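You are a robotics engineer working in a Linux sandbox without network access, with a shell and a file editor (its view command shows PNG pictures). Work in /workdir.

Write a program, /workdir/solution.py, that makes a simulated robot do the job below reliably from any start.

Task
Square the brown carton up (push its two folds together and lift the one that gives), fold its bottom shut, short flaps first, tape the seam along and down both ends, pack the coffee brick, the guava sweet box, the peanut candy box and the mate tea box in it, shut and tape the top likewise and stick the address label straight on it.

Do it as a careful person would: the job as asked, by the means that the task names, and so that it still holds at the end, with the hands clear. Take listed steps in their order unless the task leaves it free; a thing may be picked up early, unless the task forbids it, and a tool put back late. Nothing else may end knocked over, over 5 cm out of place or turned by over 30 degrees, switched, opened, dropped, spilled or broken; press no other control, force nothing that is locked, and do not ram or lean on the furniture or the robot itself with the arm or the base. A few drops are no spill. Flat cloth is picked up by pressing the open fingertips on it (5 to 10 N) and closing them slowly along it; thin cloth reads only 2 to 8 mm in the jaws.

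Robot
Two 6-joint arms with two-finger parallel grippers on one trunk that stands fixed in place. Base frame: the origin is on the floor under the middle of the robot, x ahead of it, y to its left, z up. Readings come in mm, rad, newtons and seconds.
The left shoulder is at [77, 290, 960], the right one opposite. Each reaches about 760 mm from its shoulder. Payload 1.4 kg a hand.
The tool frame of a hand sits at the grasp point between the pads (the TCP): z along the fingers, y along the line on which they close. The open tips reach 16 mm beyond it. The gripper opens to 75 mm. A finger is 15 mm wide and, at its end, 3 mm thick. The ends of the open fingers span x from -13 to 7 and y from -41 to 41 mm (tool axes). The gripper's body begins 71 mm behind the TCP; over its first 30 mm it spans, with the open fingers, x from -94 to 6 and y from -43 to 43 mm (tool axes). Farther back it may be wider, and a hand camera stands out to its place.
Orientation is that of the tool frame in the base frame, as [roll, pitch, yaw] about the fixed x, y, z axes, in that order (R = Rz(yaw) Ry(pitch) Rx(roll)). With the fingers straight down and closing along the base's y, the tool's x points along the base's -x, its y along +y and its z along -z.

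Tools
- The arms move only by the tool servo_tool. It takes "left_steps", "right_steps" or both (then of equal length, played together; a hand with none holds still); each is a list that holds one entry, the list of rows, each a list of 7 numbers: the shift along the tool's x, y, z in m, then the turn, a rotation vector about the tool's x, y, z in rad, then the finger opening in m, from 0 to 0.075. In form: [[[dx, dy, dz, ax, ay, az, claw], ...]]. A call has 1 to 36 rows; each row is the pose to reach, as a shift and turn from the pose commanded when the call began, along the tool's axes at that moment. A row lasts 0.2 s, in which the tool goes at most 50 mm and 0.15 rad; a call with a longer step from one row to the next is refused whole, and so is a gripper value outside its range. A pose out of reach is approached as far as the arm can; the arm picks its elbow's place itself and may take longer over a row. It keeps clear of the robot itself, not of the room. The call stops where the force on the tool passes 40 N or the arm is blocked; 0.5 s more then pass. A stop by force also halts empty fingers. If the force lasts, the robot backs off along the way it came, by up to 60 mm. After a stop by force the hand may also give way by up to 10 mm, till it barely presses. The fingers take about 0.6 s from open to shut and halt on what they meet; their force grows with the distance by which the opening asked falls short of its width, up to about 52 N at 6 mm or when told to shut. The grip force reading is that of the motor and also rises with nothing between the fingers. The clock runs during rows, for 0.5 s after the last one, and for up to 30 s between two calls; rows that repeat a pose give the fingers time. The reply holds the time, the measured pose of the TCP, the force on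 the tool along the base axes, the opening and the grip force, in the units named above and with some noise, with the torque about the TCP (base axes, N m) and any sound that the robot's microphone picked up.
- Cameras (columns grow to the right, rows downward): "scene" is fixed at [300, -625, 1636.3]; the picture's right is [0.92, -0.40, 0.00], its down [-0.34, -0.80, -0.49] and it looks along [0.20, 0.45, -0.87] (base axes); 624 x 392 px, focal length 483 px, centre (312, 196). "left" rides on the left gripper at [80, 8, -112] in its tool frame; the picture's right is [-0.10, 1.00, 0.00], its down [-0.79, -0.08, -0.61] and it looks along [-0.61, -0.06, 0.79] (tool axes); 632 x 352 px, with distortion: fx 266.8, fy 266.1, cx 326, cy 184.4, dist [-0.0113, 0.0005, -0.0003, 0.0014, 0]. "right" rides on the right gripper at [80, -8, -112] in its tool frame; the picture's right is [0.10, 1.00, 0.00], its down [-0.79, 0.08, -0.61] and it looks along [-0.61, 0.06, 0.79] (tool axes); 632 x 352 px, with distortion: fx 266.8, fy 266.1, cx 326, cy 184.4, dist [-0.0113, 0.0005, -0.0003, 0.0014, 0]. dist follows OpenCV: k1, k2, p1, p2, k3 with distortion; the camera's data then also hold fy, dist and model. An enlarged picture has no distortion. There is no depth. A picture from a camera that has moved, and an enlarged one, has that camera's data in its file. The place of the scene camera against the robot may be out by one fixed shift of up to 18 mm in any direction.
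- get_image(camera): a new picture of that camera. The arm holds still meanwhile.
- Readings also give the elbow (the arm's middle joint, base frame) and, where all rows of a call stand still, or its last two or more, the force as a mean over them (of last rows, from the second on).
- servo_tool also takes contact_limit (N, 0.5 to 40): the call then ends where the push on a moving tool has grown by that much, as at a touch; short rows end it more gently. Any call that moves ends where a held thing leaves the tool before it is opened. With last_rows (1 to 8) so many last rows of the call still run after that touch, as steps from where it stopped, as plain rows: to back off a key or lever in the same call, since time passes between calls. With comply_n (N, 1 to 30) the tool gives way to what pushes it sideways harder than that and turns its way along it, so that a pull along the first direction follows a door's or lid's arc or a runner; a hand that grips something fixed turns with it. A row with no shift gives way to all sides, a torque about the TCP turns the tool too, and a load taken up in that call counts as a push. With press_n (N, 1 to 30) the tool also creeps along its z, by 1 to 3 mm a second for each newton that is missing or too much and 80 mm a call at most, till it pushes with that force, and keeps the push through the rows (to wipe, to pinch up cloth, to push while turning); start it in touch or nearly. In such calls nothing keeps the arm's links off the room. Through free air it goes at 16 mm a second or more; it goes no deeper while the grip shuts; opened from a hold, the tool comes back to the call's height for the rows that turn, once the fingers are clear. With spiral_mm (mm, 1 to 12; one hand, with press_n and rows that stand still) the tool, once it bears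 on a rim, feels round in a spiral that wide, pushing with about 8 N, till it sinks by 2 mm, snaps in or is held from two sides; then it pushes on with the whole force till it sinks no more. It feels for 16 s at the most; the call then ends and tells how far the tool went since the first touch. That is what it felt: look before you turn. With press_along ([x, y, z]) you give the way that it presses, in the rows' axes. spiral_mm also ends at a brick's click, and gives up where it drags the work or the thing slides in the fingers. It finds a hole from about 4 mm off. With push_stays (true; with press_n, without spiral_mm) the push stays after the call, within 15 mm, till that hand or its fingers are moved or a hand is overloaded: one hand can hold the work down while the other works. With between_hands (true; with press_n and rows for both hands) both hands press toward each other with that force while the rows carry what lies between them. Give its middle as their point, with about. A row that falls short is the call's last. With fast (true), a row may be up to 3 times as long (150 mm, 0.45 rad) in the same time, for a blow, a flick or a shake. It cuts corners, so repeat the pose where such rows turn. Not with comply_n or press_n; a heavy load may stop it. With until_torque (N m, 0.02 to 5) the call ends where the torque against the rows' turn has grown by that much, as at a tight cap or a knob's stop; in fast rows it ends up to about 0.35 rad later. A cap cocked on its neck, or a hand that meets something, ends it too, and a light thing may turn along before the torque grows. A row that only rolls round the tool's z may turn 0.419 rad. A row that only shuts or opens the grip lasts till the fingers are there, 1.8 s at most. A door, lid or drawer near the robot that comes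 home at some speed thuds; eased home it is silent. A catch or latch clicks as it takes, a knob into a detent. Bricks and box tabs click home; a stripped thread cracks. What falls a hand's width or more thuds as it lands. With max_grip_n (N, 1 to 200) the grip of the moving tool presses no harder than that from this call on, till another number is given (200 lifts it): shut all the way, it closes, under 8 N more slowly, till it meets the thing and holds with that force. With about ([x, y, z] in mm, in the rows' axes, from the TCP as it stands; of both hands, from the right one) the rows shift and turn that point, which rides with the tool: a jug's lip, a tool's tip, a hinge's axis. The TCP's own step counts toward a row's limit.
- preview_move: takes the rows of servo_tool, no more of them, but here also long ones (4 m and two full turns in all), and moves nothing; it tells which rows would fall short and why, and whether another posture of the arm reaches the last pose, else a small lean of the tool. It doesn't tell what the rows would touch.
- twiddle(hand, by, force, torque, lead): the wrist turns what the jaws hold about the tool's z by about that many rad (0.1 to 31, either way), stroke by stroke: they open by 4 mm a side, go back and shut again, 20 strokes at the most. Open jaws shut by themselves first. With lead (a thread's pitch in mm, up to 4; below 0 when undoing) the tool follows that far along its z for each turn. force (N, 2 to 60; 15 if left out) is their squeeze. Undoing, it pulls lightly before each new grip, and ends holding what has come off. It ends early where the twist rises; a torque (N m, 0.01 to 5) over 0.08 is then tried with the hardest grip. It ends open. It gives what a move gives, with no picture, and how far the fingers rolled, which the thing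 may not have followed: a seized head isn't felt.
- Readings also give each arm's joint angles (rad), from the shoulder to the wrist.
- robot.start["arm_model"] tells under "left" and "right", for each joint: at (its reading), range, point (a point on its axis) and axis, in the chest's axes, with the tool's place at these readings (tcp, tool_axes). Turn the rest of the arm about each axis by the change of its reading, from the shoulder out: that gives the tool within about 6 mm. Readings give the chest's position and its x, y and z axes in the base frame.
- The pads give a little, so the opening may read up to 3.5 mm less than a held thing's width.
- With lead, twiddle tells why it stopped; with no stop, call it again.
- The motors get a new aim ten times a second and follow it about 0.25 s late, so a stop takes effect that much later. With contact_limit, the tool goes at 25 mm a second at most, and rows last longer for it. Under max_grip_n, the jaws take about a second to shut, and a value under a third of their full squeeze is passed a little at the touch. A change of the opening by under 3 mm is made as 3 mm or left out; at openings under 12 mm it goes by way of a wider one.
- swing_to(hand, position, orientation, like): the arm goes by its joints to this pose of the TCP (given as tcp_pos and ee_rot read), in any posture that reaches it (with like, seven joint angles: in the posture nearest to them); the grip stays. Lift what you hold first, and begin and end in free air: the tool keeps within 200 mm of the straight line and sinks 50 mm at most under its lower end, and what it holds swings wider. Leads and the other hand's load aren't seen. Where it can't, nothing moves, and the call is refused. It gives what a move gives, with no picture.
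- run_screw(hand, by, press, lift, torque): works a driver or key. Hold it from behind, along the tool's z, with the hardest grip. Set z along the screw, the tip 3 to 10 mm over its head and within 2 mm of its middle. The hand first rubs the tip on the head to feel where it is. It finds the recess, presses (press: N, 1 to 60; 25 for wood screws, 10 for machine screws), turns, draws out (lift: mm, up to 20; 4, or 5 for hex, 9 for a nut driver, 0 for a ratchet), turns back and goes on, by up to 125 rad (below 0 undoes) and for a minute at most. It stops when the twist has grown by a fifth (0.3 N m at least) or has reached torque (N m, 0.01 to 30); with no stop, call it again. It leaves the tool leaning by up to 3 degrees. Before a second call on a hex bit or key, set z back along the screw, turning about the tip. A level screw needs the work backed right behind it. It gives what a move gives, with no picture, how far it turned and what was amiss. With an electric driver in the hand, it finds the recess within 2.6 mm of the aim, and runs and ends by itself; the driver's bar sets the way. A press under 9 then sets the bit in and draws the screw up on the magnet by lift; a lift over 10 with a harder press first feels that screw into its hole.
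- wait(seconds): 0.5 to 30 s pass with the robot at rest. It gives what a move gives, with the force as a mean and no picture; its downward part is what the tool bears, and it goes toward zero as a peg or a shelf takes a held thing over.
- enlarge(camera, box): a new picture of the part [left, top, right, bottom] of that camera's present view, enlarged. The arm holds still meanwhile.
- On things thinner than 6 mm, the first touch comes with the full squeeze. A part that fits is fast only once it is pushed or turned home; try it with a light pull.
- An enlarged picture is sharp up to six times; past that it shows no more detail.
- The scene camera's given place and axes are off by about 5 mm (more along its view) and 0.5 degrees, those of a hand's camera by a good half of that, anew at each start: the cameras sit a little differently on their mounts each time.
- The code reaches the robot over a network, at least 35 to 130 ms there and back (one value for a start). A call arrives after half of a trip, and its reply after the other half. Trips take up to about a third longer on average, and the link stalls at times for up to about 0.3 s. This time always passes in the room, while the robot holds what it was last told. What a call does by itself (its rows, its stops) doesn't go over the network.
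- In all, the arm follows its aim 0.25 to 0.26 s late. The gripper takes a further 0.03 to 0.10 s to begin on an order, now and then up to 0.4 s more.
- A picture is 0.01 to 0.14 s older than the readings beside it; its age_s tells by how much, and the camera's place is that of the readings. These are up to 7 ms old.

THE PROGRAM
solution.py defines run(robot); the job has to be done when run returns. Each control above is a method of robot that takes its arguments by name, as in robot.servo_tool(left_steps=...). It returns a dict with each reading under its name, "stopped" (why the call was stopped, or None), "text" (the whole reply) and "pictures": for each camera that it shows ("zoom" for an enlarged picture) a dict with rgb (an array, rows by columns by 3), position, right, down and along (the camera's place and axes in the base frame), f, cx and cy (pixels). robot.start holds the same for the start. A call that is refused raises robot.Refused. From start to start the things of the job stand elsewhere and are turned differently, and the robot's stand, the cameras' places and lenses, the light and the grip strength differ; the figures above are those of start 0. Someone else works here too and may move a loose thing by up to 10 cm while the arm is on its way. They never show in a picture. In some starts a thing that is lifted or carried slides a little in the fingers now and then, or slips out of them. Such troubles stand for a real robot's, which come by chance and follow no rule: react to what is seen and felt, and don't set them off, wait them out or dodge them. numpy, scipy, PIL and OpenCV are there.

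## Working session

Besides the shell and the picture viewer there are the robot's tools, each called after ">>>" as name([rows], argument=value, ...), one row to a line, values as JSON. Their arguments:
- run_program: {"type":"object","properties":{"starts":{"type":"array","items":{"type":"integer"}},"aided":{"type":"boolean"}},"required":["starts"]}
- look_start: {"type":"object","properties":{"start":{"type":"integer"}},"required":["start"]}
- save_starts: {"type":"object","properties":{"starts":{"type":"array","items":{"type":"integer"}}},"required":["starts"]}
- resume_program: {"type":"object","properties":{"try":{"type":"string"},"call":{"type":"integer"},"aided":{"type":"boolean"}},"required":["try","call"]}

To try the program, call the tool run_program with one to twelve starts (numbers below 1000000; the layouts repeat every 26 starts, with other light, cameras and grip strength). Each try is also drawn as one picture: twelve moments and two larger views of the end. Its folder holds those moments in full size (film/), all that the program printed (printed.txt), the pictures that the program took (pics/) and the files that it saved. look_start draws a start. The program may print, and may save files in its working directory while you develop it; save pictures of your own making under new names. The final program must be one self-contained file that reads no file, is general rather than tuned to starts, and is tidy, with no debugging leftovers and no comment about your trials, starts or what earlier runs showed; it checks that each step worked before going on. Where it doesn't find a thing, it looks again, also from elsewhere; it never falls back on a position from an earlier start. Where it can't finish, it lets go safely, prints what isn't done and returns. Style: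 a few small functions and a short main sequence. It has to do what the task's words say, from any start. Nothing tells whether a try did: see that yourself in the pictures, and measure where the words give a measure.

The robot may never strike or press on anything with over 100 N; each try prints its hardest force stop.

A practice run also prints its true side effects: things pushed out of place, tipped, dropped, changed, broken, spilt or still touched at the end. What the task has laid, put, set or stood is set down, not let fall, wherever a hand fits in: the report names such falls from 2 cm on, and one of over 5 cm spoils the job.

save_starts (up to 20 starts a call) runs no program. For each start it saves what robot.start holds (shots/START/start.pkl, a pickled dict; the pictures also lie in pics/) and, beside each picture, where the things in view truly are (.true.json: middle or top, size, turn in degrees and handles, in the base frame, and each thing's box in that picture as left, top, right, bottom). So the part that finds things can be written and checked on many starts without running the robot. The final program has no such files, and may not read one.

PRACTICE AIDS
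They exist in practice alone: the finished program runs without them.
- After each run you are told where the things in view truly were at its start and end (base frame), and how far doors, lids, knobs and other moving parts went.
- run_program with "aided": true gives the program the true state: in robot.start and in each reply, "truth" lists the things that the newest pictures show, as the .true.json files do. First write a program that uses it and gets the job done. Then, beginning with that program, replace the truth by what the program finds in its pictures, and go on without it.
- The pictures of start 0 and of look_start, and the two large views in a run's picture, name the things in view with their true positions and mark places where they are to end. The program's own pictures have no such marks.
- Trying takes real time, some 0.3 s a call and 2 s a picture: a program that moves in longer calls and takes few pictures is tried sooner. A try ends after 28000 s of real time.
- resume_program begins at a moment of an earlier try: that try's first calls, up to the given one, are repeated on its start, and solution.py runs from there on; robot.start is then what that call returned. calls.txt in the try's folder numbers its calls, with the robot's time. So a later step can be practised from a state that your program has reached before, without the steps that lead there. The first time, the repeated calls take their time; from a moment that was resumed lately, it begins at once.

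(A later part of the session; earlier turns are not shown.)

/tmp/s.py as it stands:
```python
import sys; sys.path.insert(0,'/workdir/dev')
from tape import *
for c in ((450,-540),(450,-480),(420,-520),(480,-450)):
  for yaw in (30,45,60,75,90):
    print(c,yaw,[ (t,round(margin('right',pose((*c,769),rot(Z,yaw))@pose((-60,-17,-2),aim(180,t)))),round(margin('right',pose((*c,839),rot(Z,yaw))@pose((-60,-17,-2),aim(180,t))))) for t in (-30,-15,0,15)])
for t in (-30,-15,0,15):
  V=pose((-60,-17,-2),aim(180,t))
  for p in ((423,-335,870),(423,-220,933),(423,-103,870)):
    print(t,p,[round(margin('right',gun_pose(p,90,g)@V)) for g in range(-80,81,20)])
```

```bash
cd /workdir && cat dev/shim.py && python3 tools/s.py 88 && cat tools/tp.py tools/one.py
```

```text
"""Development harness round job.Job: log, truth in place of vision, checkpoints, saved looks, dry checks."""
import copy,hashlib,io,os,pickle,re,sys,time,traceback
os.environ.setdefault('OPENBLAS_NUM_THREADS','1')
import job
from job import *
from PIL import Image
cv2.setNumThreads(1)
np.set_printoptions(precision=1,suppress=True,linewidth=190)
DRY=[]; OPT=dict(truth=True,cache=True,keep=True); G=[None]
def log(*a):
    with open('log.txt','a') as f: print(*a,file=f)
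job.print=lambda *a:(log('PRINT',*a),print(*a))
def I(v): return '('+','.join('%d'%round(x) for x in np.ravel(v))+')'
def corners(xs,ys,zs): return np.array([(x,y,z) for x in xs for y in ys for z in zs],float)
NAMES={'tape gun':'red tape gun','tray':'pantry tray','feeder':'label feeder','label':'address label'}
def true_state(thing,T):
    """frame (and angles) of a thing by the truth; None if it isn't listed"""
    if thing.name=='carton':
        if 'brown carton' not in T: return None
        c=T['brown carton']; t=c['tilt']; w=T['right wall']['now'] if 'right wall' in T else thing.angles['corner']; flip=thing.other_end>45
        now=lambda k,d:T[k]['now'] if k in T else d
        up=T['front bottom flap']['pivot'][2]>c['centre'][2] if 'front bottom flap' in T else not flip
        pitch=90-(t if up else -t)+(180 if flip else 0)
        R=rot(Z,c['yaw'])@rot(X,pitch); r=np.radians(w); k=-1 if flip else 1
        A=dict(zip(WALLS,('back','right','front','left') if flip else ('front','right','back','left')))
        A={a:now(b+(' top flap' if flip else ' bottom flap'),thing.angles[a]) for a,b in A.items()}; A['corner']=180-w if flip else w
        return pose(vec(*c['centre'])+R@vec(75*np.cos(r),k*(1.75+75*np.sin(r)),0),R),A
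    t=T.get(NAMES.get(thing.name,thing.name))
    if t is None: return None
    yaw=t['yaw']+(90 if thing.name in('label','feeder') else 0)
    if thing.name=='label' and t['centre'][2]>830 and thing.frame is not None: yaw=thing.yaw()+wrap(yaw-thing.yaw(),180)
    return flat(*t['centre'][:2],t['centre'][2]-t['size'][2]/2,yaw),None
def tell(thing,st=None):
    f,A=st or (thing.frame,getattr(thing,'angles',None))
    return f'{thing.name.split()[0]} {I(f[:3,3])} y{heading(f[:3,0]):.0f} t{np.degrees(np.arccos(np.clip(f[2,2],-1,1))):.0f}'+(' '+' '.join(f'{k[0]}{v:.0f}' for k,v in A.items()) if A else '')
def pack_view(v):
    v=copy(v); v.rgb=cv2.imencode('.png',v.rgb)[1]; v.free=cv2.imencode('.png',v.free)[1]; return v
def unpack_view(v):
    v=copy(v); v.rgb=cv2.imdecode(v.rgb,-1); v.free=cv2.imdecode(v.free,-1); return v
real_fit,real_find,real_best=job.fit,job.find_things,job.best_fit; Q=[]
def dev_best(e,*a):
    r=real_best(e,*a); Q.append((e.name,r[0],r[1])); return r
job.best_fit=dev_best
def errors(t,st):
    per=180 if t.name in GOODS or t.name in('tray','label') else 90 if t.name=='feeder' else 360
    f,A=st; return (t.frame-f)[:3,3],wrap(t.yaw()-heading(f[:3,0]),per),{k:t.angles[k]-A[k] for k in A or {}}
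def off_text(t,st):
    if st is None: return ' (no truth)'
    d,y,A=errors(t,st); tilt=np.degrees(np.arccos(np.clip(st[0][:3,2]@t.frame[:3,2],-1,1)))
    return ' e'+I(d)+f' y{y:.0f}'*int(abs(y)>2.5)+f' TILT{tilt:.0f}'*int(tilt>6+abs(y))+''.join(f' {k[0]}{v:+.0f}' for k,v in A.items() if abs(v)>(3.5 if k=='corner' else 7))
def dev_find(g,V):
    Q.clear(); t=time.time(); ok=real_find(g,V)
    pickle.dump(dict(views=[pack_view(v) for v in V],truth=g.truth,points=g.points),open('survey.pkl','wb'))
    log('found',*[n[:3]+'/'.join('%d'%(100*q) for m,q,_ in Q if m==n)+(off_text(t_,true_state(t_,g.truth)) if g.truth else I(t_.frame[:2,3])) if t_.seen else n+' NO' for n,t_ in g.things.items()],'%.0fs'%(time.time()-t))
    return ok
real_cal=job.calibrate
def dev_cal(g,V): g.points=real_cal(g,V); return g.points
job.find_things,job.calibrate=dev_find,dev_cal
def dev_fit(thing,views,others,*a,**k):
    g=G[0]
    if DRY: return True
    T={k:t for k,t in g.truth.items() if t['n']>=g.n-len(views)+1}; st=true_state(thing,T); g.k+=1; prior=tell(thing)
    if OPT['keep']: pickle.dump(dict(thing=thing,others=others,views=[pack_view(v) for v in views],true=st,truth=T,where=g.where(3),n=g.n,args=(a,k),hands={h:(g.read(h),g.width(h)) for h in SIDE}),open(f'look{g.k:03d}.pkl','wb'))
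    if OPT['truth']:
        ok=st is not None
        if ok:
            thing.frame=st[0]
            if st[1]: thing.angles.update(st[1])
            thing.seen=copy(thing)
        log(f'[{g.n} t={g.now["time_s"]:.0f}] L{g.k}',g.where(2),tell(thing) if ok else 'NOT SEEN','| was',prior.split(' y')[0].split()[-1])
    else:
        t=time.time(); ok=real_fit(thing,views,others,*a,**k)
        log(f'[{g.n} t={g.now["time_s"]:.0f}] L{g.k}',g.where(2),(tell(thing)+(off_text(thing,st) if g.truth else '')) if ok else 'NOT SEEN '+(tell(thing,st) if st else thing.name),'q%d'%(100*Q[-1][1]))
    return ok
job.fit=dev_fit
class Dev(job.Job):
    def __init__(s,robot,ck=None):
        s.n=0; s.k=0; s.truth={}; s.mem={}; G[0]=s
        if ck: s.__dict__.update(pickle.load(open(ck,'rb'))); s.robot=robot; s.now=robot.start
        else: super().__init__(robot)
        s.take(robot.start)
    def take(s,r):
        for t in r.get('truth',[]) or []: s.truth[t['name'].replace('brown carton ','')]=dict(t,n=s.n)
    def call(s,name,**a):
        r=super().call(name,**a); s.n+=1; s.take(r); s.sounds=getattr(s,'sounds',[])+r.get('heard','').replace(',',' ').split()
        for line in r['text'].split('\n'):
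            if name not in('get_image','enlarge') and line and not re.match(r"(stops so far|heard: (rip|snap)|time_s|left_|right_|chest|(left|right) joints allow)",line): log('  #',s.n,s.where(),line[:170])
        return r
    def play(s,ways,jaws=None,hold=0,**o):
        for h,w in ways.items():
            m=[s.room(h,T) for T in w]
            if min(m)<(OPT.get('room',3) if DRY else -0.5):
                q=s.motors_for(h,w[int(np.argmin(m))]); log('!! reach',s.where(),h,'%.0f'%min(m),'joint',1+np.minimum(q-LOWEST,HIGHEST-q).argmin(),'row',int(np.argmin(m)),'/',len(m))
        if DRY: s.near(ways,jaws or {})
        s.sounds=[]
        try: return super().play(ways,jaws,hold,**o)
        finally:
            heard=''.join(w[0] for w in s.sounds)
            if not DRY:
                t=f'{s.n} t{s.now["time_s"]:.0f} {s.where(1)}'
                for h,w in ways.items(): r=s.read(h); t+=f' |{h[0]} {I(at(r,TIP))} e{I(at(r,TIP)-at(w[-1],TIP))} F{I(s.force(h))} w{s.width(h):.0f}'
                if 'right' in s.held and s.held['right'][0] is s.gun and s.gun.frame[2,3]>850: t+=s.roller(OPT.get('gun') and s.first_press())
                with open('trace.txt','a') as f: print(t,heard,file=f)
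    def first_press(s):
        f=sys._getframe()
        while f and f.f_code.co_name!='roll': f=f.f_back
        return f and f.f_locals['number']==0 and f.f_locals['more']==0
    def roller(s,box=None):
        t=f' roller {I(at(inv(seam(s.carton))@s.gun.frame,ROLLER))}'
        if box:
            V=s.scene_photos(s.gun); pickle.dump(dict(thing=s.gun,others=[s.carton],views=[pack_view(v) for v in V],truth=s.truth,true=None,where='roll'),open(f'gun{s.n:04d}.pkl','wb'))
            if s.truth['red tape gun']['n']<s.n: return t
            G_=s.truth['red tape gun']; st=true_state(s.carton,s.truth); L=inv(st[0]@flat(0,0,54,180))
            c=at(L,G_['centre']); d=unit(c-at(L,G_['handles'][0])); y=unit(np.cross(Y,d)); x,y=[np.cos(.179)*d-np.sin(.179)*y,np.sin(.179)*d+np.cos(.179)*y]
            t+=f' true {I(c+141*x-50*y)} lean {np.degrees(np.arctan2(x[0],-x[2])):.0f} ax {I(57*(L@s.gun.frame)[[0,2],2])} cart {I(at(inv(seam(s.carton)),st[0][:3,3])[:2])} {heading(st[0][:3,0])-s.carton.yaw():.0f}'
        return t
    def where(s,k=2): return '>'.join(f.name+(f':{f.lineno}' if i==k-1 else '') for i,f in enumerate([f for f in traceback.extract_stack() if f.filename.endswith('job.py') and f.name not in ('play','move','go','shift','grip','swing','settle','persist','call','glance','look','travel','<lambda>','run','act','roll','hover','gun_at')][-k:]))
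    def near(s,ways,jaws):
        n=len(next(iter(ways.values()))); W={h:ways.get(h,[s.goal[h]]*n) for h in SIDE}; J={h:jaws.get(h,s.jaw[h]) for h in SIDE}; out=[]
        rows=sorted(set([*range(n-1,-1,-2)])); B={h:[s.body(h,W[h][i],J[h]) for i in (rows if h in ways else [0])] for h in SIDE}
        if len(ways)==2: d=min(gap(a,cKDTree(b)) for a,b in zip(*B.values()))
        else: d=gap(np.vstack(B[next(iter(ways))]),cKDTree(B[other(next(iter(ways)))][0]))
        if d<8: out.append(f'hands {d:.0f}')
        loads=[t for t,_ in s.held.values()]; moving='travel' in [f.name for f in traceback.extract_stack()]
        for h in ways:
            P=np.vstack(B[h])
            if moving and P[:,2].min()<TABLE+5: out.append(f'{h} table {P[:,2].min()-TABLE:.0f}')
            for k,c in [(t.name,skin(t.parts(),7)) for t in s.things.values() if t not in loads and t.frame is not None and (moving or t is not s.carton)]+[('stand',STAND),('card',s.clutter)]:
                if len(c) and (d:=gap(P,cKDTree(c)))<5.5 and not (not moving and k in (*GOODS,'tape gun','label','tray') and re.search('take|put_|stick|dab',s.where(3))): out.append(f'{h} {k} {d:.0f}')
        if out: log('!! near',s.where(),'(travel)'*moving,*out)
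    def save(s,name):
        if DRY: return
        pickle.dump({k:v for k,v in s.__dict__.items() if k!='robot'},open(f'ck_{name}.pkl','wb')); log(f'CK {name} call {s.n}')
    def st(s,tag='',hands=SIDE):
        t=f'[{s.n}] {tag}'
        for h in hands:
            r=s.read(h); c=s.goal[h]; t+=f' |{h[0]} {I(at(r,TIP))} e{I(at(r,TIP)-at(c,TIP))} F{I(s.force(h))} w{s.width(h):.0f}'
        log(t)
def aided_ready(g):
    """survey and calibration (cached by start), things by the truth"""
    key='/workdir/cal/K'+hashlib.md5(str([g.robot.start[h+'_tcp_pos'] for h in SIDE]).encode()+g.robot.start['pictures']['scene']['rgb'][:4].tobytes()*0).hexdigest()[:8]+'.pkl'
    if DRY:
        for h in SIDE: g.swing(h,parked(h))
        g.overview=View(g.robot.start['pictures']['scene'],'scene')
    elif OPT['cache'] and os.path.exists(key):
        for h in SIDE: g.anchor(h); g.swing(h,parked(h))
        d=pickle.load(open(key,'rb')); g.truth=d.pop('truth'); g.__dict__.update(d)
        for h in SIDE: g.goal[h]=g.tool_at(h,g.aimed[h])
    else:
        V=survey(g); calibrate(g,V); g.overview=V[0]
        pickle.dump({k:getattr(g,k) for k in('zero','base','mount','overview','truth','clutter')},open(key,'wb'))
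        pickle.dump(dict(views=[pack_view(v) for v in V],truth=g.truth,clutter=g.clutter),open('survey.pkl','wb'))
    for t in g.things.values():
        st=true_state(t,g.truth); t.frame=st[0]
    g.gun_home=g.gun.frame
    if not len(g.clutter): g.clutter=skin([block((0,60),(-260,200),(740,1000))],25)+vec(g.label.frame[0,3]+180,-200,0)
def runner(robot,steps=None,ck=None,main=None):
    g=Dev(robot,ck); t=time.time()
    try:
        for i in steps if steps is not None else ():
            if DRY: log('>>',i)
            (aided_ready if i==0 and OPT['truth'] else STEPS[i][1])(g); g.save(str(i))
        if main: main(g)
    except Exception: log(traceback.format_exc()[-700:])
    log('real %.0f s, sim %.0f s, %d calls'%(time.time()-t,g.now['time_s'],g.n))
== 088_start29 |0@67 t.tap mg drag sq sq |1@123 up ff ff ff ff ff |2@202 t.tap mg tape t.tap tape tape |3@287 to up |4@317 t.cof 
  L21@335 bn coffee (360,-37,744) y-44 t0 e(-2,8,4) q29  t.cof p.cof p.car 
  L25@360 t.gua guava (416,99,744) y97 t0 e(-1,9,0) q46  p.gua p.car t.pea bn t.pea p.pea p.car t.mat bn t.mat p.mat p.car |5@454 ff ff ff |6@493 tape t.tap tape tape |7@561 t.lab lb |8@591 t.tap mg |9@607 
 real 1837 s, sim 1313 s, 607 calls ;
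== 088_start34 |0@67 t.tap mg drag sq drag sq sq |1@133 up ff ff ff re ff ff |2@226 t.tap mg tape t.tap !draw_tape:1661 r-2 j3 tape tape |3@320 to up |4@349 t.cof bn t.cof p.cof p.car t.gua 
 # 399 put_in>take_box:1724 stopped in row 3 (right hand): the held thing left the tool; the commanded pose is now the measured one ; <guava sweet box slipped out of the fingers.> R.gua t.gua p.gua p.car 
  L33@434 t.pea peanut (444,-177,744) y-1 t0 e(39,-117,0) y8 q29  <peanut candy box is no longer where it was.> 
  L34@441 R.pea peanut (398,-64,744) y-18 t0 e(-7,-4,0) y-9 q19  R.pea 
  L36@451 t.pea peanut (447,-184,744) y82 t0 e(42,-124,0) y-89 q27  <peanut candy box is no longer where it was.> 
  L37@458 R.NOT NOT SEEN peanut (405,-60,744) y171 t0 q17  
  L38@461 R.NOT NOT SEEN peanut (405,-60,744) y171 t0 q15  
  L39@464 R.NOT NOT SEEN peanut (405,-60,744) y171 t0 q14  
  L40@467 R.pea peanut (574,-72,744) y103 t0 e(169,-12,0) y-68 q22  
  L41@472 R.NOT NOT SEEN peanut (405,-60,744) y171 t0 q13  
 ssed: the peanut candy box is no longer where it was ; 
  ; 
 During handling of the above exception, another exception occurred: ; 
  ; 
 job.Trouble: the peanut candy box can't be found ; 
  ; 
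 real 1323 s, sim 1017 s, 472 calls ;
== 088_start40 |0@67 t.tap mg drag sq drag sq sq |1@135 up ff ff ff ff ff |2@218 t.tap mg tape t.tap tape tape |3@299 to up |4@329 t.cof p.cof p.car t.gua p.gua p.car t.pea bn t.pea 
 # 404 pack>put_in:1771 the right forearm leant on something, up to 7 N ; 
 # 405 pack>put_in:1775 the right forearm leant on something, up to 8 N ; p.pea p.car t.mat bn t.mat p.mat p.car |5@451 ff ff ff |6@489 
  L41@497 tape carton (417,-249,794) y-52 t0 n90 r87 f90 l90 c90 e(-7,-2,2) q36  t.tap tape tape tape t.tap !draw_tape:1670 r-1 j3 tape tape tape t.tap !draw_tape:1670 r-3 j3 !draw_tape:1670 r-5 j3 !draw_tape:1670 r-5 j3 !draw_tape:1670 r-4 j3 !draw_tape:1670 r-3 j3 !draw_tape:1671 r-1 j3 tape tape |7@690 t.lab lb |8@720 t.tap mg |9@736 
 real 2361 s, sim 1592 s, 736 calls ;
== 088_start42 |0@67 t.tap mg drag sq drag sq drag sq drag sq sq |1@161 up ff ff ff ff ff |2@242 t.tap mg 
  L20@265 tape carton (428,-220,866) y-49 t0 n90 r87 f90 l88 c87 e(-3,-7,0) q39  t.tap tape 
  L23@331 tape carton (438,-209,866) y-44 t0 n90 r87 f90 l88 c89 e(-2,-7,0) q37  
  L24@339 tape carton (438,-210,866) y-44 t0 n90 r87 f90 l88 c89 e(-2,-8,0) q37  t.tap tape tape |3@395 to up |4@424 <fingers didn't get hold of a flap.> re <fingers didn't get hold of a flap.> !withdraw:1154 r-2 j4 !reposition:1520 r-1 j4 re <fingers didn't get hold of a flap.> re <fingers didn't get hold of a flap.> re 
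 t call last): ; 
 job.Trouble: the carton didn't come right in 4 tries ; 
  ; 
 real 1416 s, sim 1041 s, 476 calls ;
== 088_start48 |0@67 t.tap mg drag sq sq |1@122 up ff ff ff ff ff |2@201 t.tap mg tape t.tap 
 # 236 draw_tape><genexpr>:1060 stopped in row 12 (right hand): the held thing left the tool; the commanded pose is now the measured one ; <tape gun slipped out of the fingers.> R.tap R.tap tape 
 # 259 move_gun>draw_gun_near:1206 right hand out of reach, approached as far as the arm can: row 1 (row 1: the arm can't take that pose from this post ; mg mg mg mg mg mg mg t.tap mg tape t.tap tape tape tape t.tap tape tape |3@463 to up |4@493 
  L38@498 t.cof coffee (424,-50,744) y13 t0 e(12,1,0) q19  
  L39@501 t.cof coffee (426,-51,744) y12 t0 e(14,0,0) q18  p.cof p.car t.gua bn t.gua p.gua p.car 
  L47@562 t.pea peanut (409,35,744) y9 t0 e(12,1,0) q34  
  L48@565 t.pea peanut (412,35,744) y9 t0 e(15,1,0) q30  p.pea p.car t.mat bn t.mat 
  L54@618 p.mat mate (403,-189,744) y-87 t0 e(-7,-1,-4) q41  p.car |5@621 ff ff ff |6@661 
  L59@669 tape carton (410,-262,794) y-53 t0 n90 r87 f90 l87 c90 e(-7,-2,2) q34  t.tap tape tape tape t.tap !draw_tape:1670 r-2 j3 !draw_tape:1670 r-3 j3 !draw_tape:1670 r-2 j3 !draw_tape:1670 r-1 j3 tape tape tape t.tap !draw_tape:1670 r-1 j3 !draw_tape:1670 r-4 j3 !draw_tape:1670 r-4 j3 !draw_tape:1670 r-3 j3 !draw_tape:1670 r-2 j3 !draw_tape:1670 r-1 j3 tape tape tape t.tap !draw_tape:1670 r-1 j3 !draw_tape:1670 r-3 j3 !draw_tape:1670 r-5 j3 !draw_tape:1670 r-5 j3 !draw_tape:1670 r-5 j3 !draw_tape:1670 r-4 j3 !draw_tape:1670 r-2 j3 !draw_tape:1670 r-3 j3 !draw_tape:1670 r-2 j3 tape tape tape t.tap !draw_tape:1670 r-2 j3 !draw_tape:1670 r-3 j3 !draw_tape:1670 r-6 j3 !draw_tape:1670 r-6 j3 !draw_tape:1670 r-5 j3 !draw_tape:1670 r-4 j3 !draw_tape:1670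 r-4 j3 !draw_tape:1670 r-4 j3 !draw_tape:1670 r-3 j3 tape tape tape t.tap !draw_tape:1670 r-2 j3 !draw_tape:1670 r-4 j3 !draw_tape:1670 r-6 j3 !draw_tape:1670 r-7 j3 !draw_tape:1670 r-6 j3 !draw_tape:1670 r-5 j3 !draw_tape:1670 r-5 j3 !draw_tape:1670 r-5 j3 !draw_tape:1670 r-5 j3 tape tape tape t.tap !draw_tape:1670 r-2 j3 !draw_tape:1670 r-4 j3 !draw_tape:1670 r-6 j3 !draw_tape:1670 r-6 j3 !draw_tape:1670 r-5 j3 !draw_tape:1670 r-5 j3 !draw_tape:1670 r-4 j3 !draw_tape:1670 r-4 j3 !draw_tape:1670 r-4 j3 tape tape 
 job.Trouble: the carton didn't come right in 7 tries ; 
  ; 
 real 4016 s, sim 2556 s, 1176 calls ;
"""tp.py RUN[:START] : tape passes in short: z (ends) or x (top) of each press, with the rips; face depth in brackets"""
import sys,glob,re
r,_,s=sys.argv[1].partition(':'); src=open('/workdir/dev/job.py').read().split('\n') if len(sys.argv)<3 else None
for d in sorted(glob.glob(f'/workdir/runs/{int(r):03d}_start{s or "*"}')):
    P=[]; last=-99
    for l in open(d+'/trace.txt'):
        m=re.match(r'(\d+) t\d+ (\w+):(\d+) \|r .* e\((.*?)\) .*roller \((.*?)\)(?: true.* -?\d+)? *([a-z]*)$',l)
        if not m or m[2] not in('draw_tape','press_on','roll'): continue
        n=int(m[1]); x,y,z=map(int,m[5].split(',')); e=list(map(int,m[4].split(',')))
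        if n-last>12: P.append([n,[],[],[]])
        last=n
        if -125<x<-97 and z<0: P[-1][1].append(f'{z}/{-x-100}{m[6]}')
        elif abs(x)<=97 and z<14 and not P[-1][3]: P[-1][2].append(m[6] or '.')
        elif x<122 and z<14 and len(P[-1][2])>9: P[-1][3].append(f'{z}/{x-100}{m[6]}')
    for n,a,b,c in P: print(d.split('start')[1],n,'R',*a,'T',' '.join(b).replace('r r','rr').replace('r r','rr') if 0 else ''.join(str(len(k)) if k[0]=='r' else k for k in b),'L',*c)
"""one.py case... : overlays (green found, magenta true)"""
from vis import *
import shim,job as J
ims=[];lab=[]
for n in sys.argv[1:]:
    n,_,w=n.partition('/'); L=case(n); t=L['prior']; p=tell(t); ok=shim.real_fit(t,L['views'],L['others']); print(n,ok,tell(t),'| true',L['real'] and tell(L['real']),'| was',p,'q%.2f'%shim.Q[-1][1])
    for i,v in enumerate(L['views']):
        if not w or str(i) in w: ims.append(overlay(v,[t]+([L['real']] if L['real'] and not os.environ.get('NT') else []),crop=15)); lab.append(n)
show(ims,3,lab)
```

```bash
cd /workdir && python3 tools/tp.py 88; python3 tools/tp.py 87; grep -n "draw_tape\|roll" runs/088_start40/trace.txt | sed -n 24,70p
```

```text
29 232 R -52/9r -38/10r -17/10r T 1111111211 L -11/7r -15/6 -17/6 -19/5 -25/8 -27/9 -28/7 -29/8 -31/7 -65/0r -33/0 -22/0r
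29 509 R -52/9r -35/10r -17/10r T 1111111111 L -13/8r -17/9 -20/9 -24/4 -29/8 -32/8 -31/5 -75/2r -24/1 -21/-2 -15/-3r
34 264 R -54/11 -54/8 -53/4 -41/8r -19/7r -14/8 -9/6 -9/4 -64/8r T sr111111211 L -16/11r -31/11r -46/12r
40 250 R -51/10r -36/9r -17/10r T 1111111211 L -17/9r -33/9r -49/9r
40 506 R -54/13r -36/14r -19/15r T 1111111111 L -13/7r -16/5 -17/3 -19/-4 -26/-1 -27/-1 -26/-2 -38/-6
40 575 R -52/12r -35/13r -18/13r T 1111111121 L -12/7r -15/1 -16/-2 -18/-4 -64/-4r
40 639 R -53/13r -36/13r -17/13r T 1111112.21 L -12/8r -14/2 -16/-2 -16/-1 -25/-1 -57/-1r -75/-1 -55/0r
42 275 R -52/10r -37/11r -16/11r T 1111111211 L -9/6r -12/6 -13/4 -14/3 -20/5 -20/6 -21/4 -23/5 -24/5 -25/-2 -14/-1 -13/-2 -13/-4
42 348 R -51/10r -35/9r -17/9r T 1111111211 L -16/9r -32/9r -49/10r
48 333 R -54/8r -37/8r -20/8r T 111111............. L -8/9sr -13/6 -12/3 -15/-1 -19/0 -22/0 -25/-2 -30/2 -32/0 -31/-8
48 413 R -54/7r -37/7r -18/7r T 1111111111 L -16/5r -32/4r -51/5r
48 679 R -54/11r -36/11r -18/12r T 1111111211 L -13/3r -20/5 -22/2 -23/-4 -34/2 -34/-3 -60/-15
48 747 R -55/9r -36/10r -18/10r T 1111111211 L -15/4r -19/5 -21/2 -22/-4 -30/2 -59/-3 -64/-3 -69/1sr -62/-1 -59/-2 -15/2sr -10/-2r
48 820 R -54/10r -36/10r -19/11r T 1111.111111 L -14/4r -18/5 -21/2 -22/0 -28/7 -58/1 -63/2 -67/5 -61/1 -60/-4 -17/1r
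48 896 R -54/8r -37/8r -18/10r T 1111.111211 L -13/4r -18/4 -20/2 -20/0 -26/9 -52/2 -61/4 -63/7 -58/3 -61/2 -25/4 -16/2 -14/0
48 971 R -54/9r -36/9r -18/9r T 1111111211 L -14/4r -18/4 -19/3 -19/2 -25/7 -52/9 -56/3 -69/8sr -53/5 -58/5 -27/3 -23/3 -18/1
48 1045 R -54/8r -36/7r -20/7r T 1111111211 L -12/2r -18/1 -18/1 -18/-1 -23/6 -50/10 -49/0 -73/2 -50/4 -53/2 -28/1 -27/0 -19/-2
48 1119 R -54/8r -37/9r -19/9r T 1111111211 L -14/3r -19/2 -19/0 -19/0 -25/8 -52/7 -56/1 -66/6 -55/3 -58/3 -28/2 -23/1 -17/0
27 240 R -46/9r -30/10r -12/10r T 1111111111 L -10/7r -27/8r -49/8r
27 527 R -46/10r -29/10 -29/8 -29/4 -15/9r T 1111111211 L 2/-1 3/-3 2/-4 -24/7r -48/7r
27 591 R -44/8r -30/8 -30/7 -30/3 -14/7r T 1...11111211 L 3/-2 8/-37 8/-48r -26/6sr -48/7r
27 657 R -46/11r -29/12r -13/12r T 1111.111121 L -10/9r -28/10r -46/11r
28 234 R -44/10r -28/10r -11/11r T 1111111211 L -9/8r -27/8r -48/9r
28 481 R -44/10r -28/10 -29/8 -30/5 -14/9r T 1111111211 L -7/8r -25/7r -47/8r
28 540 R -44/9r -27/9 -31/8 -31/5 -14/9r T 1111111211 L 3/-1 3/-3 3/-3 -26/8r -46/8r
28 604 R -45/10r -29/10 -29/9 -29/6 -15/10r T 1111111211 L -6/7r -27/8r -47/8r
28 669 R -47/9r -28/9 -29/8 -30/5 -14/9r T 1111111111 L -9/6r -25/7r -49/7r
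28 749 R -46/9r -30/9 -29/7 -32/4 -13/9r T 1111111211 L -7/6r -24/6r -51/7r
28 809 R -47/9r -26/9r -11/10 -11/8 -13/4 T 1111111111 L -22/2r -47/1r
30 248 R -44/8r -29/8 -29/7 -30/4 -14/8r T 1111.111211 L 3/1 8/-10 9/-48 -22/7r -46/7r
30 313 R -44/9r -29/10 -28/8 -30/5 -17/9r T 1111111211 L 1/1 5/-7 8/-43 -25/6r -48/7r
30 379 R -45/8rr -32/9 -11/9r T 1111111121 L -8/6r -25/6r -50/6r
30 650 R -44/13r -28/14r -12/14r T 1111111121 L -8/10r -25/10r -46/10r
34 272 R -44/12r -27/11 -32/8 -31/6 -14/9r T 1111111121 L -7/5r -25/6r -48/6r
34 332 R -43/12r -30/11 -31/9 -30/7 -15/10r T 1.111.112111 L -7/7r -28/8r -47/8r
34 392 R -44/11r -30/11 -30/8 -30/6 -14/10r T 1111111211 L -9/7r -27/7r -49/7r
34 455 R -44/10r -27/9 -31/7 -31/4 -17/8r T 1111111121 L -10/7r -28/8r -48/8r
34 522 R -44/11rr -27/11 -13/12r T 1.111...11111 L -11/13r -29/12r -46/12r
34 821 R -44/11r -28/11 -29/9 -30/6 -14/10r T 1111111121 L 1/19 -8/8r -23/8r -46/8r
34 882 R -43/10r -29/10 -30/7 -27/5 -15/9r T 1111.111...1 L -8/9rr -1/21 -8/6 -10/5 -10/3 -26/6r -44/6r
34 950 R -43/9r -29/10 -29/7 -27/4 -15/8r T 1111111211 L 3/15 4/-1 4/-4 5/-5 -24/7r -47/6r
34 1013 R -44/10r -28/11 -32/8 -30/5 -13/9r T 1111.111...21 L -1/18 -2/5r -26/7r -45/7r
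34 1127 R -45/10r -29/10 -31/8 -29/6 -15/10r T 1111111121 L -7/9r -28/10r -45/10r
40 262 R -44/11r -27/11 -30/9 -29/6 -14/10r T 1111.111211 L -8/9r -26/9r -46/9r
40 344 R -46/10r -29/10 -29/8 -31/5 -14/10r T 1111.111211 L -10/8r -29/9r -48/9r
40 407 R -45/9r -30/9 -30/7 -31/4 -11/9r T 1111111211 L 2/2r -24/7r -46/8r
40 470 R -42/11r -29/10 -32/8 -31/6 -12/10r T 1111.111111 L -11/8r -30/9r -47/8r
40 537 R -11/20 -47/11r -27/10r -12/10r T 1.111111211 L -9/8r -26/9r -47/9 -47/8 -47/5
48 239 R -49/9 -50/6 -49/3 -29/8 -29/5 -32/1 -12/7 -11/5 -13/1 T 1............1.......... L -5/3 -11/3 4/-10 8/-29 8/-42 -24/0 -30/-2 -32/-3 -48/-2 -49/-3 -50/-4
48 351 R -47/10r -31/10 -29/8r -13/11 T 1111112111 L -8/2r 2/-8 1/-9 -2/-9 -25/0r -48/-1r
48 443 R -45/5r -30/6 -28/3r -14/6 -11/2r T ...11111211 L -9/5rr 2/-4r -25/4r -49/4r
48 829 R -46/12r -29/12 -29/10 -31/7 -13/10r T 1111112111 L 2/-2 8/-36 8/-48 -25/6r -51/8r
48 1081 R -47/11r -30/11 -29/9 -29/5 -13/9r T 1111111111... L -27/6r -50/7r
48 1168 R -46/11r -29/11 -30/9r -15/12 -8/6r T 111111211..1 L -22/2sr -51/4r
192:275 t598 draw_tape:1669 |r (268,-34,1036) e(0,0,1) F(1,0,-5) w22 roller (132,-1,-17) 
193:276 t601 draw_tape:1670 |r (281,-50,1032) e(-5,13,-1) F(-5,5,-1) w22 roller (109,3,-17) true (116,-5,-16) lean -58 ax (1,1) cart (1,-1) 1 r
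194:278 t602 draw_tape:1670 |r (285,-49,1019) e(-5,15,2) F(-6,4,-1) w22 roller (109,-4,-33) r
195:279 t604 draw_tape:1670 |r (282,-50,1003) e(-5,17,3) F(-4,4,-1) w22 roller (109,-3,-49) r
196:280 t607 draw_tape:1671 |r (282,-49,1138) e(-2,3,2) F(0,0,-6) w22 roller (157,-4,50) s
197:281 t609 draw_tape:1672 |l (465,-166,956) e(5,-2,3) F(0,-1,-2) w0 roller (157,-2,47) 
198:282 t612 tape:1698 |l (434,-99,986) e(-1,0,-3) F(2,-1,-1) w75 roller (157,-2,47) 
199:283 t622 <genexpr>:1060 |r (225,-84,1184) e(0,4,5) F(1,0,-6) w22 roller (170,60,95) 
200:284 t626 <genexpr>:1060 |r (328,-338,1050) e(-2,2,0) F(-1,1,-5) w22 roller (118,216,0) 
201:285 t631 <genexpr>:1060 |r (460,-645,969) e(-2,-1,1) F(1,-2,-3) w22 roller (-381,63,84) 
365:505 t1112 <genexpr>:1060 |r (576,-422,1104) e(-2,0,0) F(1,-3,-3) w22 roller (-160,1,81) 
366:506 t1114 draw_tape:1661 |r (576,-423,1035) e(-2,0,1) F(3,-2,-4) w22 roller (-163,1,11) 
367:507 t1116 draw_tape:1662 |r (559,-399,970) e(-1,1,0) F(3,-3,-5) w22 roller (-132,0,-53) 
368:508 t1116 draw_tape:1662 |r (559,-399,970) e(-1,0,0) F(2,-1,-5) w22 roller (-133,0,-53) 
369:509 t1119 draw_tape:1663 |r (545,-379,972) e(17,-17,5) F(5,-7,-6) w22 roller (-113,-3,-54) true (-116,3,-47) lean 9 ax (1,-1) cart (-2,-7) 2 r
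370:511 t1121 draw_tape:1663 |r (545,-383,989) e(18,-18,5) F(4,-4,-5) w22 roller (-114,0,-36) r
371:512 t1123 draw_tape:1663 |r (546,-384,1006) e(17,-18,4) F(4,-3,-7) w22 roller (-115,1,-19) r
372:513 t1126 draw_tape:1665 |r (510,-337,1059) e(0,-1,-1) F(2,-2,-2) w22 roller (-92,1,24) 
373:514 t1128 draw_tape:1666 |r (509,-339,1037) e(3,0,9) F(0,0,3) w22 roller (-93,6,2) true (-92,14,11) lean -1 ax (2,1) cart (0,-7) 2 r
374:516 t1130 draw_tape:1666 |r (501,-320,1039) e(8,-2,18) F(2,-2,3) w22 roller (-80,-4,2) r
375:517 t1132 draw_tape:1666 |r (484,-302,1039) e(9,-2,18) F(2,-2,3) w22 roller (-57,-2,2) r
376:518 t1134 draw_tape:1666 |r (468,-283,1040) e(9,-2,19) F(2,-1,4) w22 roller (-32,-1,3) r
377:519 t1136 hold_aside:1614 |l (388,-209,856) e(4,0,-1) F(2,-2,-1) w55 roller (-31,-1,3) 
378:520 t1139 hold_aside:1615 |l (459,-207,874) e(3,1,-1) F(-3,2,0) w0 roller (-31,-2,3) 
379:521 t1142 hold_aside:1616 |l (450,-200,832) e(-1,-21,62) F(-2,10,26) w0 roller (-30,-1,3) 
380:522 t1144 draw_tape:1668 |r (448,-261,1040) e(8,-2,14) F(0,0,0) w22 roller (-11,5,3) true (-10,9,11) lean -7 ax (2,1) cart (0,-7) 2 r
381:524 t1147 draw_tape:1668 |r (433,-234,1041) e(12,-1,23) F(3,-1,3) w22 roller (6,-2,3) r
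382:525 t1149 draw_tape:1668 |r (407,-205,1041) e(12,-1,27) F(2,0,3) w22 roller (31,1,3) r
383:526 t1152 draw_tape:1668 |r (387,-178,1039) e(15,-1,30) F(0,-1,2) w22 roller (45,0,3) r
384:527 t1154 draw_tape:1668 |r (358,-140,1035) e(13,2,33) F(0,0,3) w22 roller (73,-1,4) r
385:528 t1157 draw_tape:1668 |r (334,-111,1028) e(12,1,28) F(0,-2,3) w22 roller (88,0,5) r
386:529 t1161 draw_tape:1669 |r (269,-29,963) e(2,-1,0) F(1,0,-3) w22 roller (128,0,-15) 
387:530 t1162 draw_tape:1669 |r (267,-28,963) e(0,0,1) F(1,1,-3) w22 roller (130,0,-15) 
388:531 t1164 draw_tape:1670 |r (278,-45,962) e(-5,14,2) F(-6,6,-3) w22 roller (107,3,-13) true (115,-5,-9) lean -59 ax (2,1) cart (0,-7) 2 r
389:533 t1166 draw_tape:1670 |r (282,-38,955) e(-6,23,14) F(-10,7,7) w22 roller (105,-13,-16) 
390:534 t1167 draw_tape:1670 |r (277,-42,950) e(-7,30,20) F(-8,9,8) w22 roller (103,-12,-17) 
391:535 t1169 draw_tape:1670 |r (274,-46,942) e(-7,37,22) F(-10,12,10) w22 roller (96,-8,-19) 
392:536 t1170 draw_tape:1670 |r (267,-41,927) e(-9,38,24) F(-10,13,15) w22 roller (99,-15,-26) 
393:537 t1172 draw_tape:1670 |r (261,-43,923) e(-10,44,20) F(-5,14,9) w22 roller (99,-9,-27) 
394:538 t1172 draw_tape:1670 |r (262,-44,924) e(-11,48,21) F(-7,13,9) w22 roller (98,-9,-26) 
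395:539 t1174 draw_tape:1670 |r (260,-45,906) e(-11,38,9) F(3,2,-3) w22 roller (94,-3,-38) 
396:540 t1178 draw_tape:1671 |r (281,-44,1067) e(-1,3,5) F(0,0,-6) w22 roller (155,-4,53) rs
397:541 t1179 draw_tape:1672 |l (460,-171,879) e(1,0,-2) F(3,-2,-1) w0 roller (155,-2,51) 
398:542 t1182 tape:1698 |l (427,-120,942) e(-1,1,-2) F(-1,1,-1) w75 roller (155,-2,51) 
399:543 t1191 <genexpr>:1060 |r (282,-41,1139) e(0,5,6) F(2,0,-5) w22 roller (159,-10,123) 
400:544 t1194 <genexpr>:1060 |r (331,-340,1050) e(1,0,0) F(-1,0,-6) w22 roller (94,209,71) 
421:574 t1258 <genexpr>:1060 |r (599,-405,1107) e(0,1,3) F(0,0,-4) w22 roller (-163,-1,84) 
```

```bash
cd /workdir && cat src/d_rig.py src/b_arm.py
```

```text
# ---------------------------------------------------------------- moving

class Rig:
    """Moves the arms and takes pictures. Its poses are true ones: the joints' errors are taken out."""

    def __init__(self, robot):
        self.robot, self.now, self.heard = robot, robot.start, []
        self.zero, self.lead, self.trim = ({hand: np.zeros(6) for hand in SIDE} for _ in range(3))
        self.base = {hand: np.zeros(3) for hand in SIDE}
        self.mount = {camera: np.eye(4) for camera in (*SIDE, "scene")}
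        self.table_tone = {camera: np.zeros(3) for camera in self.mount}
        self.jaw = {hand: self.width(hand) for hand in SIDE}
        self.weight = {hand: (0, TIP) for hand in SIDE}  # of what the hand carries, and where in its frame
        self.sent, self.aimed, self.goal, self.adrift = {}, {}, {}, set()
        for hand in SIDE:
            self.forget(hand)
        self.bracket = {hand: inv(self.sent[hand]) @ View(robot.start["pictures"][hand], hand).frame for hand in SIDE}

    def call(self, name, **args):
        reply = getattr(self.robot, name)(**args)
        if "time_s" in reply:
            self.now = reply
            self.heard += reply.get("heard", "").replace(",", " ").split()
        return reply

    def motors(self, hand):
        turn = Rotation.from_euler("xyz", self.now[hand + "_ee_rot"]).as_matrix()
        return ik(hand, pose(self.now[hand + "_tcp_pos"], turn))

    def tool_at(self, hand, motors):
        return pose(self.base[hand]) @ fk(hand, motors + self.zero[hand] + sag(hand, motors))

    def motors_for(self, hand, tool):
        motors = ik(hand, pose(-self.base[hand]) @ tool) - self.zero[hand]
        return motors - sag(hand, motors)

    def read(self, hand):
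        return self.tool_at(hand, self.motors(hand))

    def force(self, hand):
        return np.array(self.now.get(hand + "_mean force", self.now[hand + "_wrist_force"]), float)

    def width(self, hand):
        return self.now[hand + "_grip_width"]

    def forget(self, hand):
        """Takes the arm's present place for its aim, as the robot does after a stop."""
        self.aimed[hand], self.goal[hand] = self.motors(hand), self.read(hand)
        self.sent[hand] = fk(hand, self.aimed[hand])
        self.lead[hand], self.trim[hand] = np.zeros(6), np.zeros(6)
        self.adrift.add(hand)

    def anchor(self, hand):
        """Sends the last pose as an absolute one, so that the rows, which are relative, start from a known one."""
        tool = self.sent[hand]
        with suppress(self.robot.Refused):
            if self.call("swing_to", hand=hand, position=list(tool[:3, 3]), like=list(self.now[hand + "_joint angles"]),
                         orientation=list(Rotation.from_matrix(tool[:3, :3]).as_euler("xyz")))["stopped"]:
                self.forget(hand)
            else:
                self.adrift.discard(hand)

    def room(self, hand, tool):
        """How many degrees the joint nearest to its end has left at this pose; 2 mm of reach count as a degree."""
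        joints = self.motors_for(hand, tool)
        bend = joints[2] - STRAIGHT
        spare = (UPPER + FORE) * (1 - np.cos(bend / 2)) if bend > 0.01 else -apart(self.tool_at(hand, joints), tool)[0]
        return min(np.degrees(np.delete(np.minimum(joints - LOWEST, HIGHEST - joints), 2)).min(),
                   np.degrees(HIGHEST[2] - joints[2]), spare / 2 - 0.5)

    def leant(self, hand, tool, room=8.0, most=68):
        """The pose, leant away from the shoulder about its fingertips as little as it takes to reach it."""
        tip = at(tool, TIP)
        tools = (tip_at(tip, rot(np.cross(tip - shoulder(hand), Z), lean) @ tool[:3, :3]) for lean in range(0, most + 1, 2))
        return best(tools, lambda other: self.room(hand, other), room)

    def drive(self, hand, tool):
        """The pose to send for a true one; each joint is led by its friction in the way that it goes."""
        weight, middle = self.weight[hand]
        joints = np.clip(self.motors_for(hand, loaded(hand, tool, weight * Z, middle)) + self.trim[hand], LOWEST, HIGHEST)
        self.lead[hand] = np.clip(self.lead[hand] + 3 * (joints - self.aimed[hand]), -FRICTION, FRICTION)
        self.aimed[hand] = joints
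        return fk(hand, np.clip(joints + self.lead[hand], LOWEST, HIGHEST))

    def play(self, ways, jaws=None, hold=0, **options):
        """Sends a row for each pose in the hands' ways. Tells whether all of them were done."""
        for hand in self.adrift & set(ways):
            self.anchor(hand)
        jaws = {hand: float(np.clip((jaws or {}).get(hand, self.jaw[hand]), 0, 75)) for hand in ways}
        rows = [{hand: self.sent[hand] for hand in ways}]
        for tools in zip(*ways.values()):
            last, row = rows[-1], {hand: self.drive(hand, tool) for hand, tool in zip(ways, tools)}
            count = int(max(max(apart(last[hand], row[hand]) / vec(48, 8.3)) for hand in ways)) + 1
            rows += [{hand: blend(last[hand], row[hand], (i + 1) / count) for hand in ways} for i in range(count)]
        rows += rows[-1:] * hold
        self.jaw.update(jaws)
        for first in range(1, len(rows), 36):
            part, steps = rows[first:first + 36], {}
            for hand in ways:
                shifts = [inv(self.sent[hand]) @ row[hand] for row in part]
                steps[hand + "_steps"] = [[[*(t[:3, 3] / 1000), *rotvec(t), jaws[hand] / 1000] for t in shifts]]
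            reply = self.call("servo_tool", **steps, **options)
            self.sent.update(part[-1])
            if reply["stopped"] or "out of reach" in reply["text"]:
                for hand in SIDE:
                    self.forget(hand)
                return False
        self.goal.update({hand: way[-1] for hand, way in ways.items()})
        return True

    def move(self, ways, speed=150.0, spin=40.0, **options):
        """Straight moves through each hand's waypoints, both hands in step."""
        ways = {hand: [self.goal[hand], *np.reshape(way, (-1, 4, 4))] for hand, way in ways.items()}
        rows = {hand: [] for hand in ways}
        for k in range(1, min(len(way) for way in ways.values())):
            seconds = max(max(apart(way[k - 1], way[k]) / vec(speed, spin)) for way in ways.values())
            count = int(seconds / 0.2 + 0.9) or 1
            for hand, way in ways.items():
                rows[hand] += [blend(way[k - 1], way[k], (i + 1) / count) for i in range(count)]
        return self.play(rows, **options)

    def go(self, hand, way, jaw=None, **options):
        return self.move({hand: way}, jaws=None if jaw is None else {hand: jaw}, **options)

    def shift(self, hand, by, **options):
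        return self.go(hand, pose(by) @ self.goal[hand], **options)

    def grip(self, hand, jaw, **options):
        """Shuts or opens the fingers; gives the opening that they come to."""
        self.go(hand, self.goal[hand], jaw, hold=1, **options)
        return self.width(hand)

    def joint_way(self, hand, start, end):
        """The poses, a row apart, that follow a start on the straight way of the joints."""
        ends = self.motors_for(hand, start), self.motors_for(hand, end)
        way = [fk(hand, motors) for motors in np.linspace(*ends, 9)]
        count = int(8 * max(max(apart(a, b) / vec(44, 7.5)) for a, b in zip(way, way[1:]))) + 2
        return [self.tool_at(hand, motors) for motors in np.linspace(*ends, count)[1:-1]] + [end]

    def swing(self, hand, tool, jaw=None, **options):
        self.trim[hand] = np.zeros(6)
        return self.play({hand: self.joint_way(hand, self.goal[hand], tool)}, None if jaw is None else {hand: jaw}, **options)

    def settle(self, hand, point=TIP):
        """In free air, takes out what a point of the tool is still off its goal."""
        for _ in range(2):
            if norm(at(self.read(hand), point) - at(self.goal[hand], point)) > 3.5:
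                lacking = 0.8 * (self.motors_for(hand, self.goal[hand]) - self.motors(hand))
                self.trim[hand] += lacking
                self.aimed[hand] += 0.7 * lacking
                self.play({hand: [self.goal[hand]]}, hold=1)

    def photo(self, camera, box=None):
        reply = self.call("enlarge", camera=camera, box=box) if box else self.call("get_image", camera=camera)
        view = View(next(iter(reply["pictures"].values())), camera)
        view.told, view.table_tone = view.frame, self.table_tone[camera]
        if camera in SIDE:
            view.joints = ik(camera, view.told @ inv(self.bracket[camera]))
        view.frame = self.camera_pose(view)
        view.hide([part for hand in SIDE for part in arm_at(hand, self.read(hand), arm_solids(hand, self.width(hand)))])
        return view

    def camera_pose(self, view):
        if view.camera not in SIDE:
            return view.told @ self.mount["scene"]
        return self.tool_at(view.camera, view.joints) @ self.bracket[view.camera] @ self.mount[view.camera]
# ---------------------------------------------------------------- the arms

SIDE = {"left": 1.0, "right": -1.0}
LOWEST = vec(-2.57, -1.52, 0.36, -1.52, 0.05, -2.04)
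HIGHEST = vec(3.0, 2.04, 3.04, 1.52, 3.09, 2.04)
UPPER, FORE, STRAIGHT = 264, np.hypot(245, 60), np.arctan2(60, 245)
WRIST = vec(-44, 0, -166.3)
STIFFNESS = vec(330, 300, 300, 15.5, 14, 9.5)  # N m per rad
FRICTION = np.radians([0.05, 0.25, 0.25, 0.9, 0.9, 0.9])  # how far each joint stays behind its aim
GIVE = np.radians([0.06, 0.06, 0.02, 0.45, 0.65, 0.5])  # per N m, beyond what the motors read


def shoulder(hand):
    return vec(60, 300 * SIDE[hand], 960)


def links(hand, joints):
    """The frames of the six joints and of the tool."""
    s, q = SIDE[hand], np.degrees(joints)
    frames = [pose(shoulder(hand), rot(Z, -s * q[0]))]
    for place, turn in (((20, 0, 0), rot(Y, q[1])), ((0, 0, 264), rot(Y, q[2] - 90)),
                        ((245, 0, 60), rot(Y, q[3] - 90)), ((0, 0, -74), rot(X, s * (q[4] - 90))),
                        ((0, 0, 0), rot(Z, s * q[5])), (WRIST, DOWN)):
        frames.append(frames[-1] @ pose(place, turn))
    return frames


def fk(hand, joints):
    return links(hand, joints)[-1]


def ik(hand, tool):
    """The joint angles for a tool pose, elbow up; a pose that is too far gives a stretched arm."""
    s, wrist = SIDE[hand], at(tool, WRIST) - shoulder(hand)
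    turn = rot(Z, -heading(wrist)) @ tool[:3, :3] @ DOWN
    pitch = np.arctan2(turn[0, 2], turn[2, 2])
    out, up = norm(wrist[:2]) - 20 + 74 * np.sin(pitch), wrist[2] + 74 * np.cos(pitch)
    bend = np.arccos(np.clip((out ** 2 + up ** 2 - UPPER ** 2 - FORE ** 2) / (2 * UPPER * FORE), -1, 1))
    lift = np.arctan2(out, up) - np.arctan2(FORE * np.sin(bend), UPPER + FORE * np.cos(bend))
    elbow = bend + STRAIGHT
    return vec(-s * np.radians(heading(wrist)), lift, elbow, pitch - lift - elbow + np.pi,
               np.pi / 2 - s * np.arcsin(np.clip(turn[1, 2], -1, 1)), s * np.arctan2(turn[1, 0], turn[1, 1]))


def jacobian(hand, joints, point):
    """How far a point that rides with the tool shifts with each joint."""
    s, frames = SIDE[hand], links(hand, joints)
    return np.column_stack([np.cross(frame[:3, :3] @ axis, point - frame[:3, 3])
                            for frame, axis in zip(frames, (-s * Z, Y, Y, Y, s * X, s * Z))])


def sag(hand, joints):
    """How far the hand's weight bends the joints unseen."""
    return -0.009 * GIVE * jacobian(hand, joints, at(fk(hand, joints), (-30, 0, -100)))[2]


def loaded(hand, tool, force, point=TIP):
    """The pose to ask for so that the soft arm, with its tool held at a pose, pushes with this force."""
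    joints = ik(hand, tool)
    return fk(hand, joints + jacobian(hand, joints, at(tool, point)).T @ force / 1000 / STIFFNESS)


def arm_solids(hand, jaw):
    """The arm's solids, each with the number of the link that carries it."""
    side = 8 * SIDE[hand]
    fingers = [np.vstack([block((back, 6), sorted((k * jaw / 2, k * (jaw / 2 + thick))), (z,))
                          for z, back, thick in ((-58, -72, 21), (16, -5, 3.5))]) for k in (-1, 1)]
    tool = fingers + [block((-94, 6), (-44, 44), (-101, -66)), drum(-44, 0, 36, (-200, -101)),
                      block((6, 92), (side - 14, side + 14), (-128, -102))]
    return [(6, solid) for solid in tool] + [
        (3, block((-38, 38), (-38, 38), (-74, 35))), (3, at(pose((0, 0, -74), rot(Y, 90)), drum(0, 0, 30, (30, 90)))),
        (2, block((-40, 250), (-34, 34), (21, 89))), (1, block((-55, 55), (-55, 55), (0, 300)))]


@lru_cache(maxsize=None)
def arm_skin(hand, jaw):
    return [(link, skin([solid], 10 if link > 2 else 20)) for link, solid in arm_solids(hand, jaw)]


def arm_at(hand, tool, parts):
    frames = links(hand, ik(hand, tool))
    return [at(frames[link], part) for link, part in parts]
```

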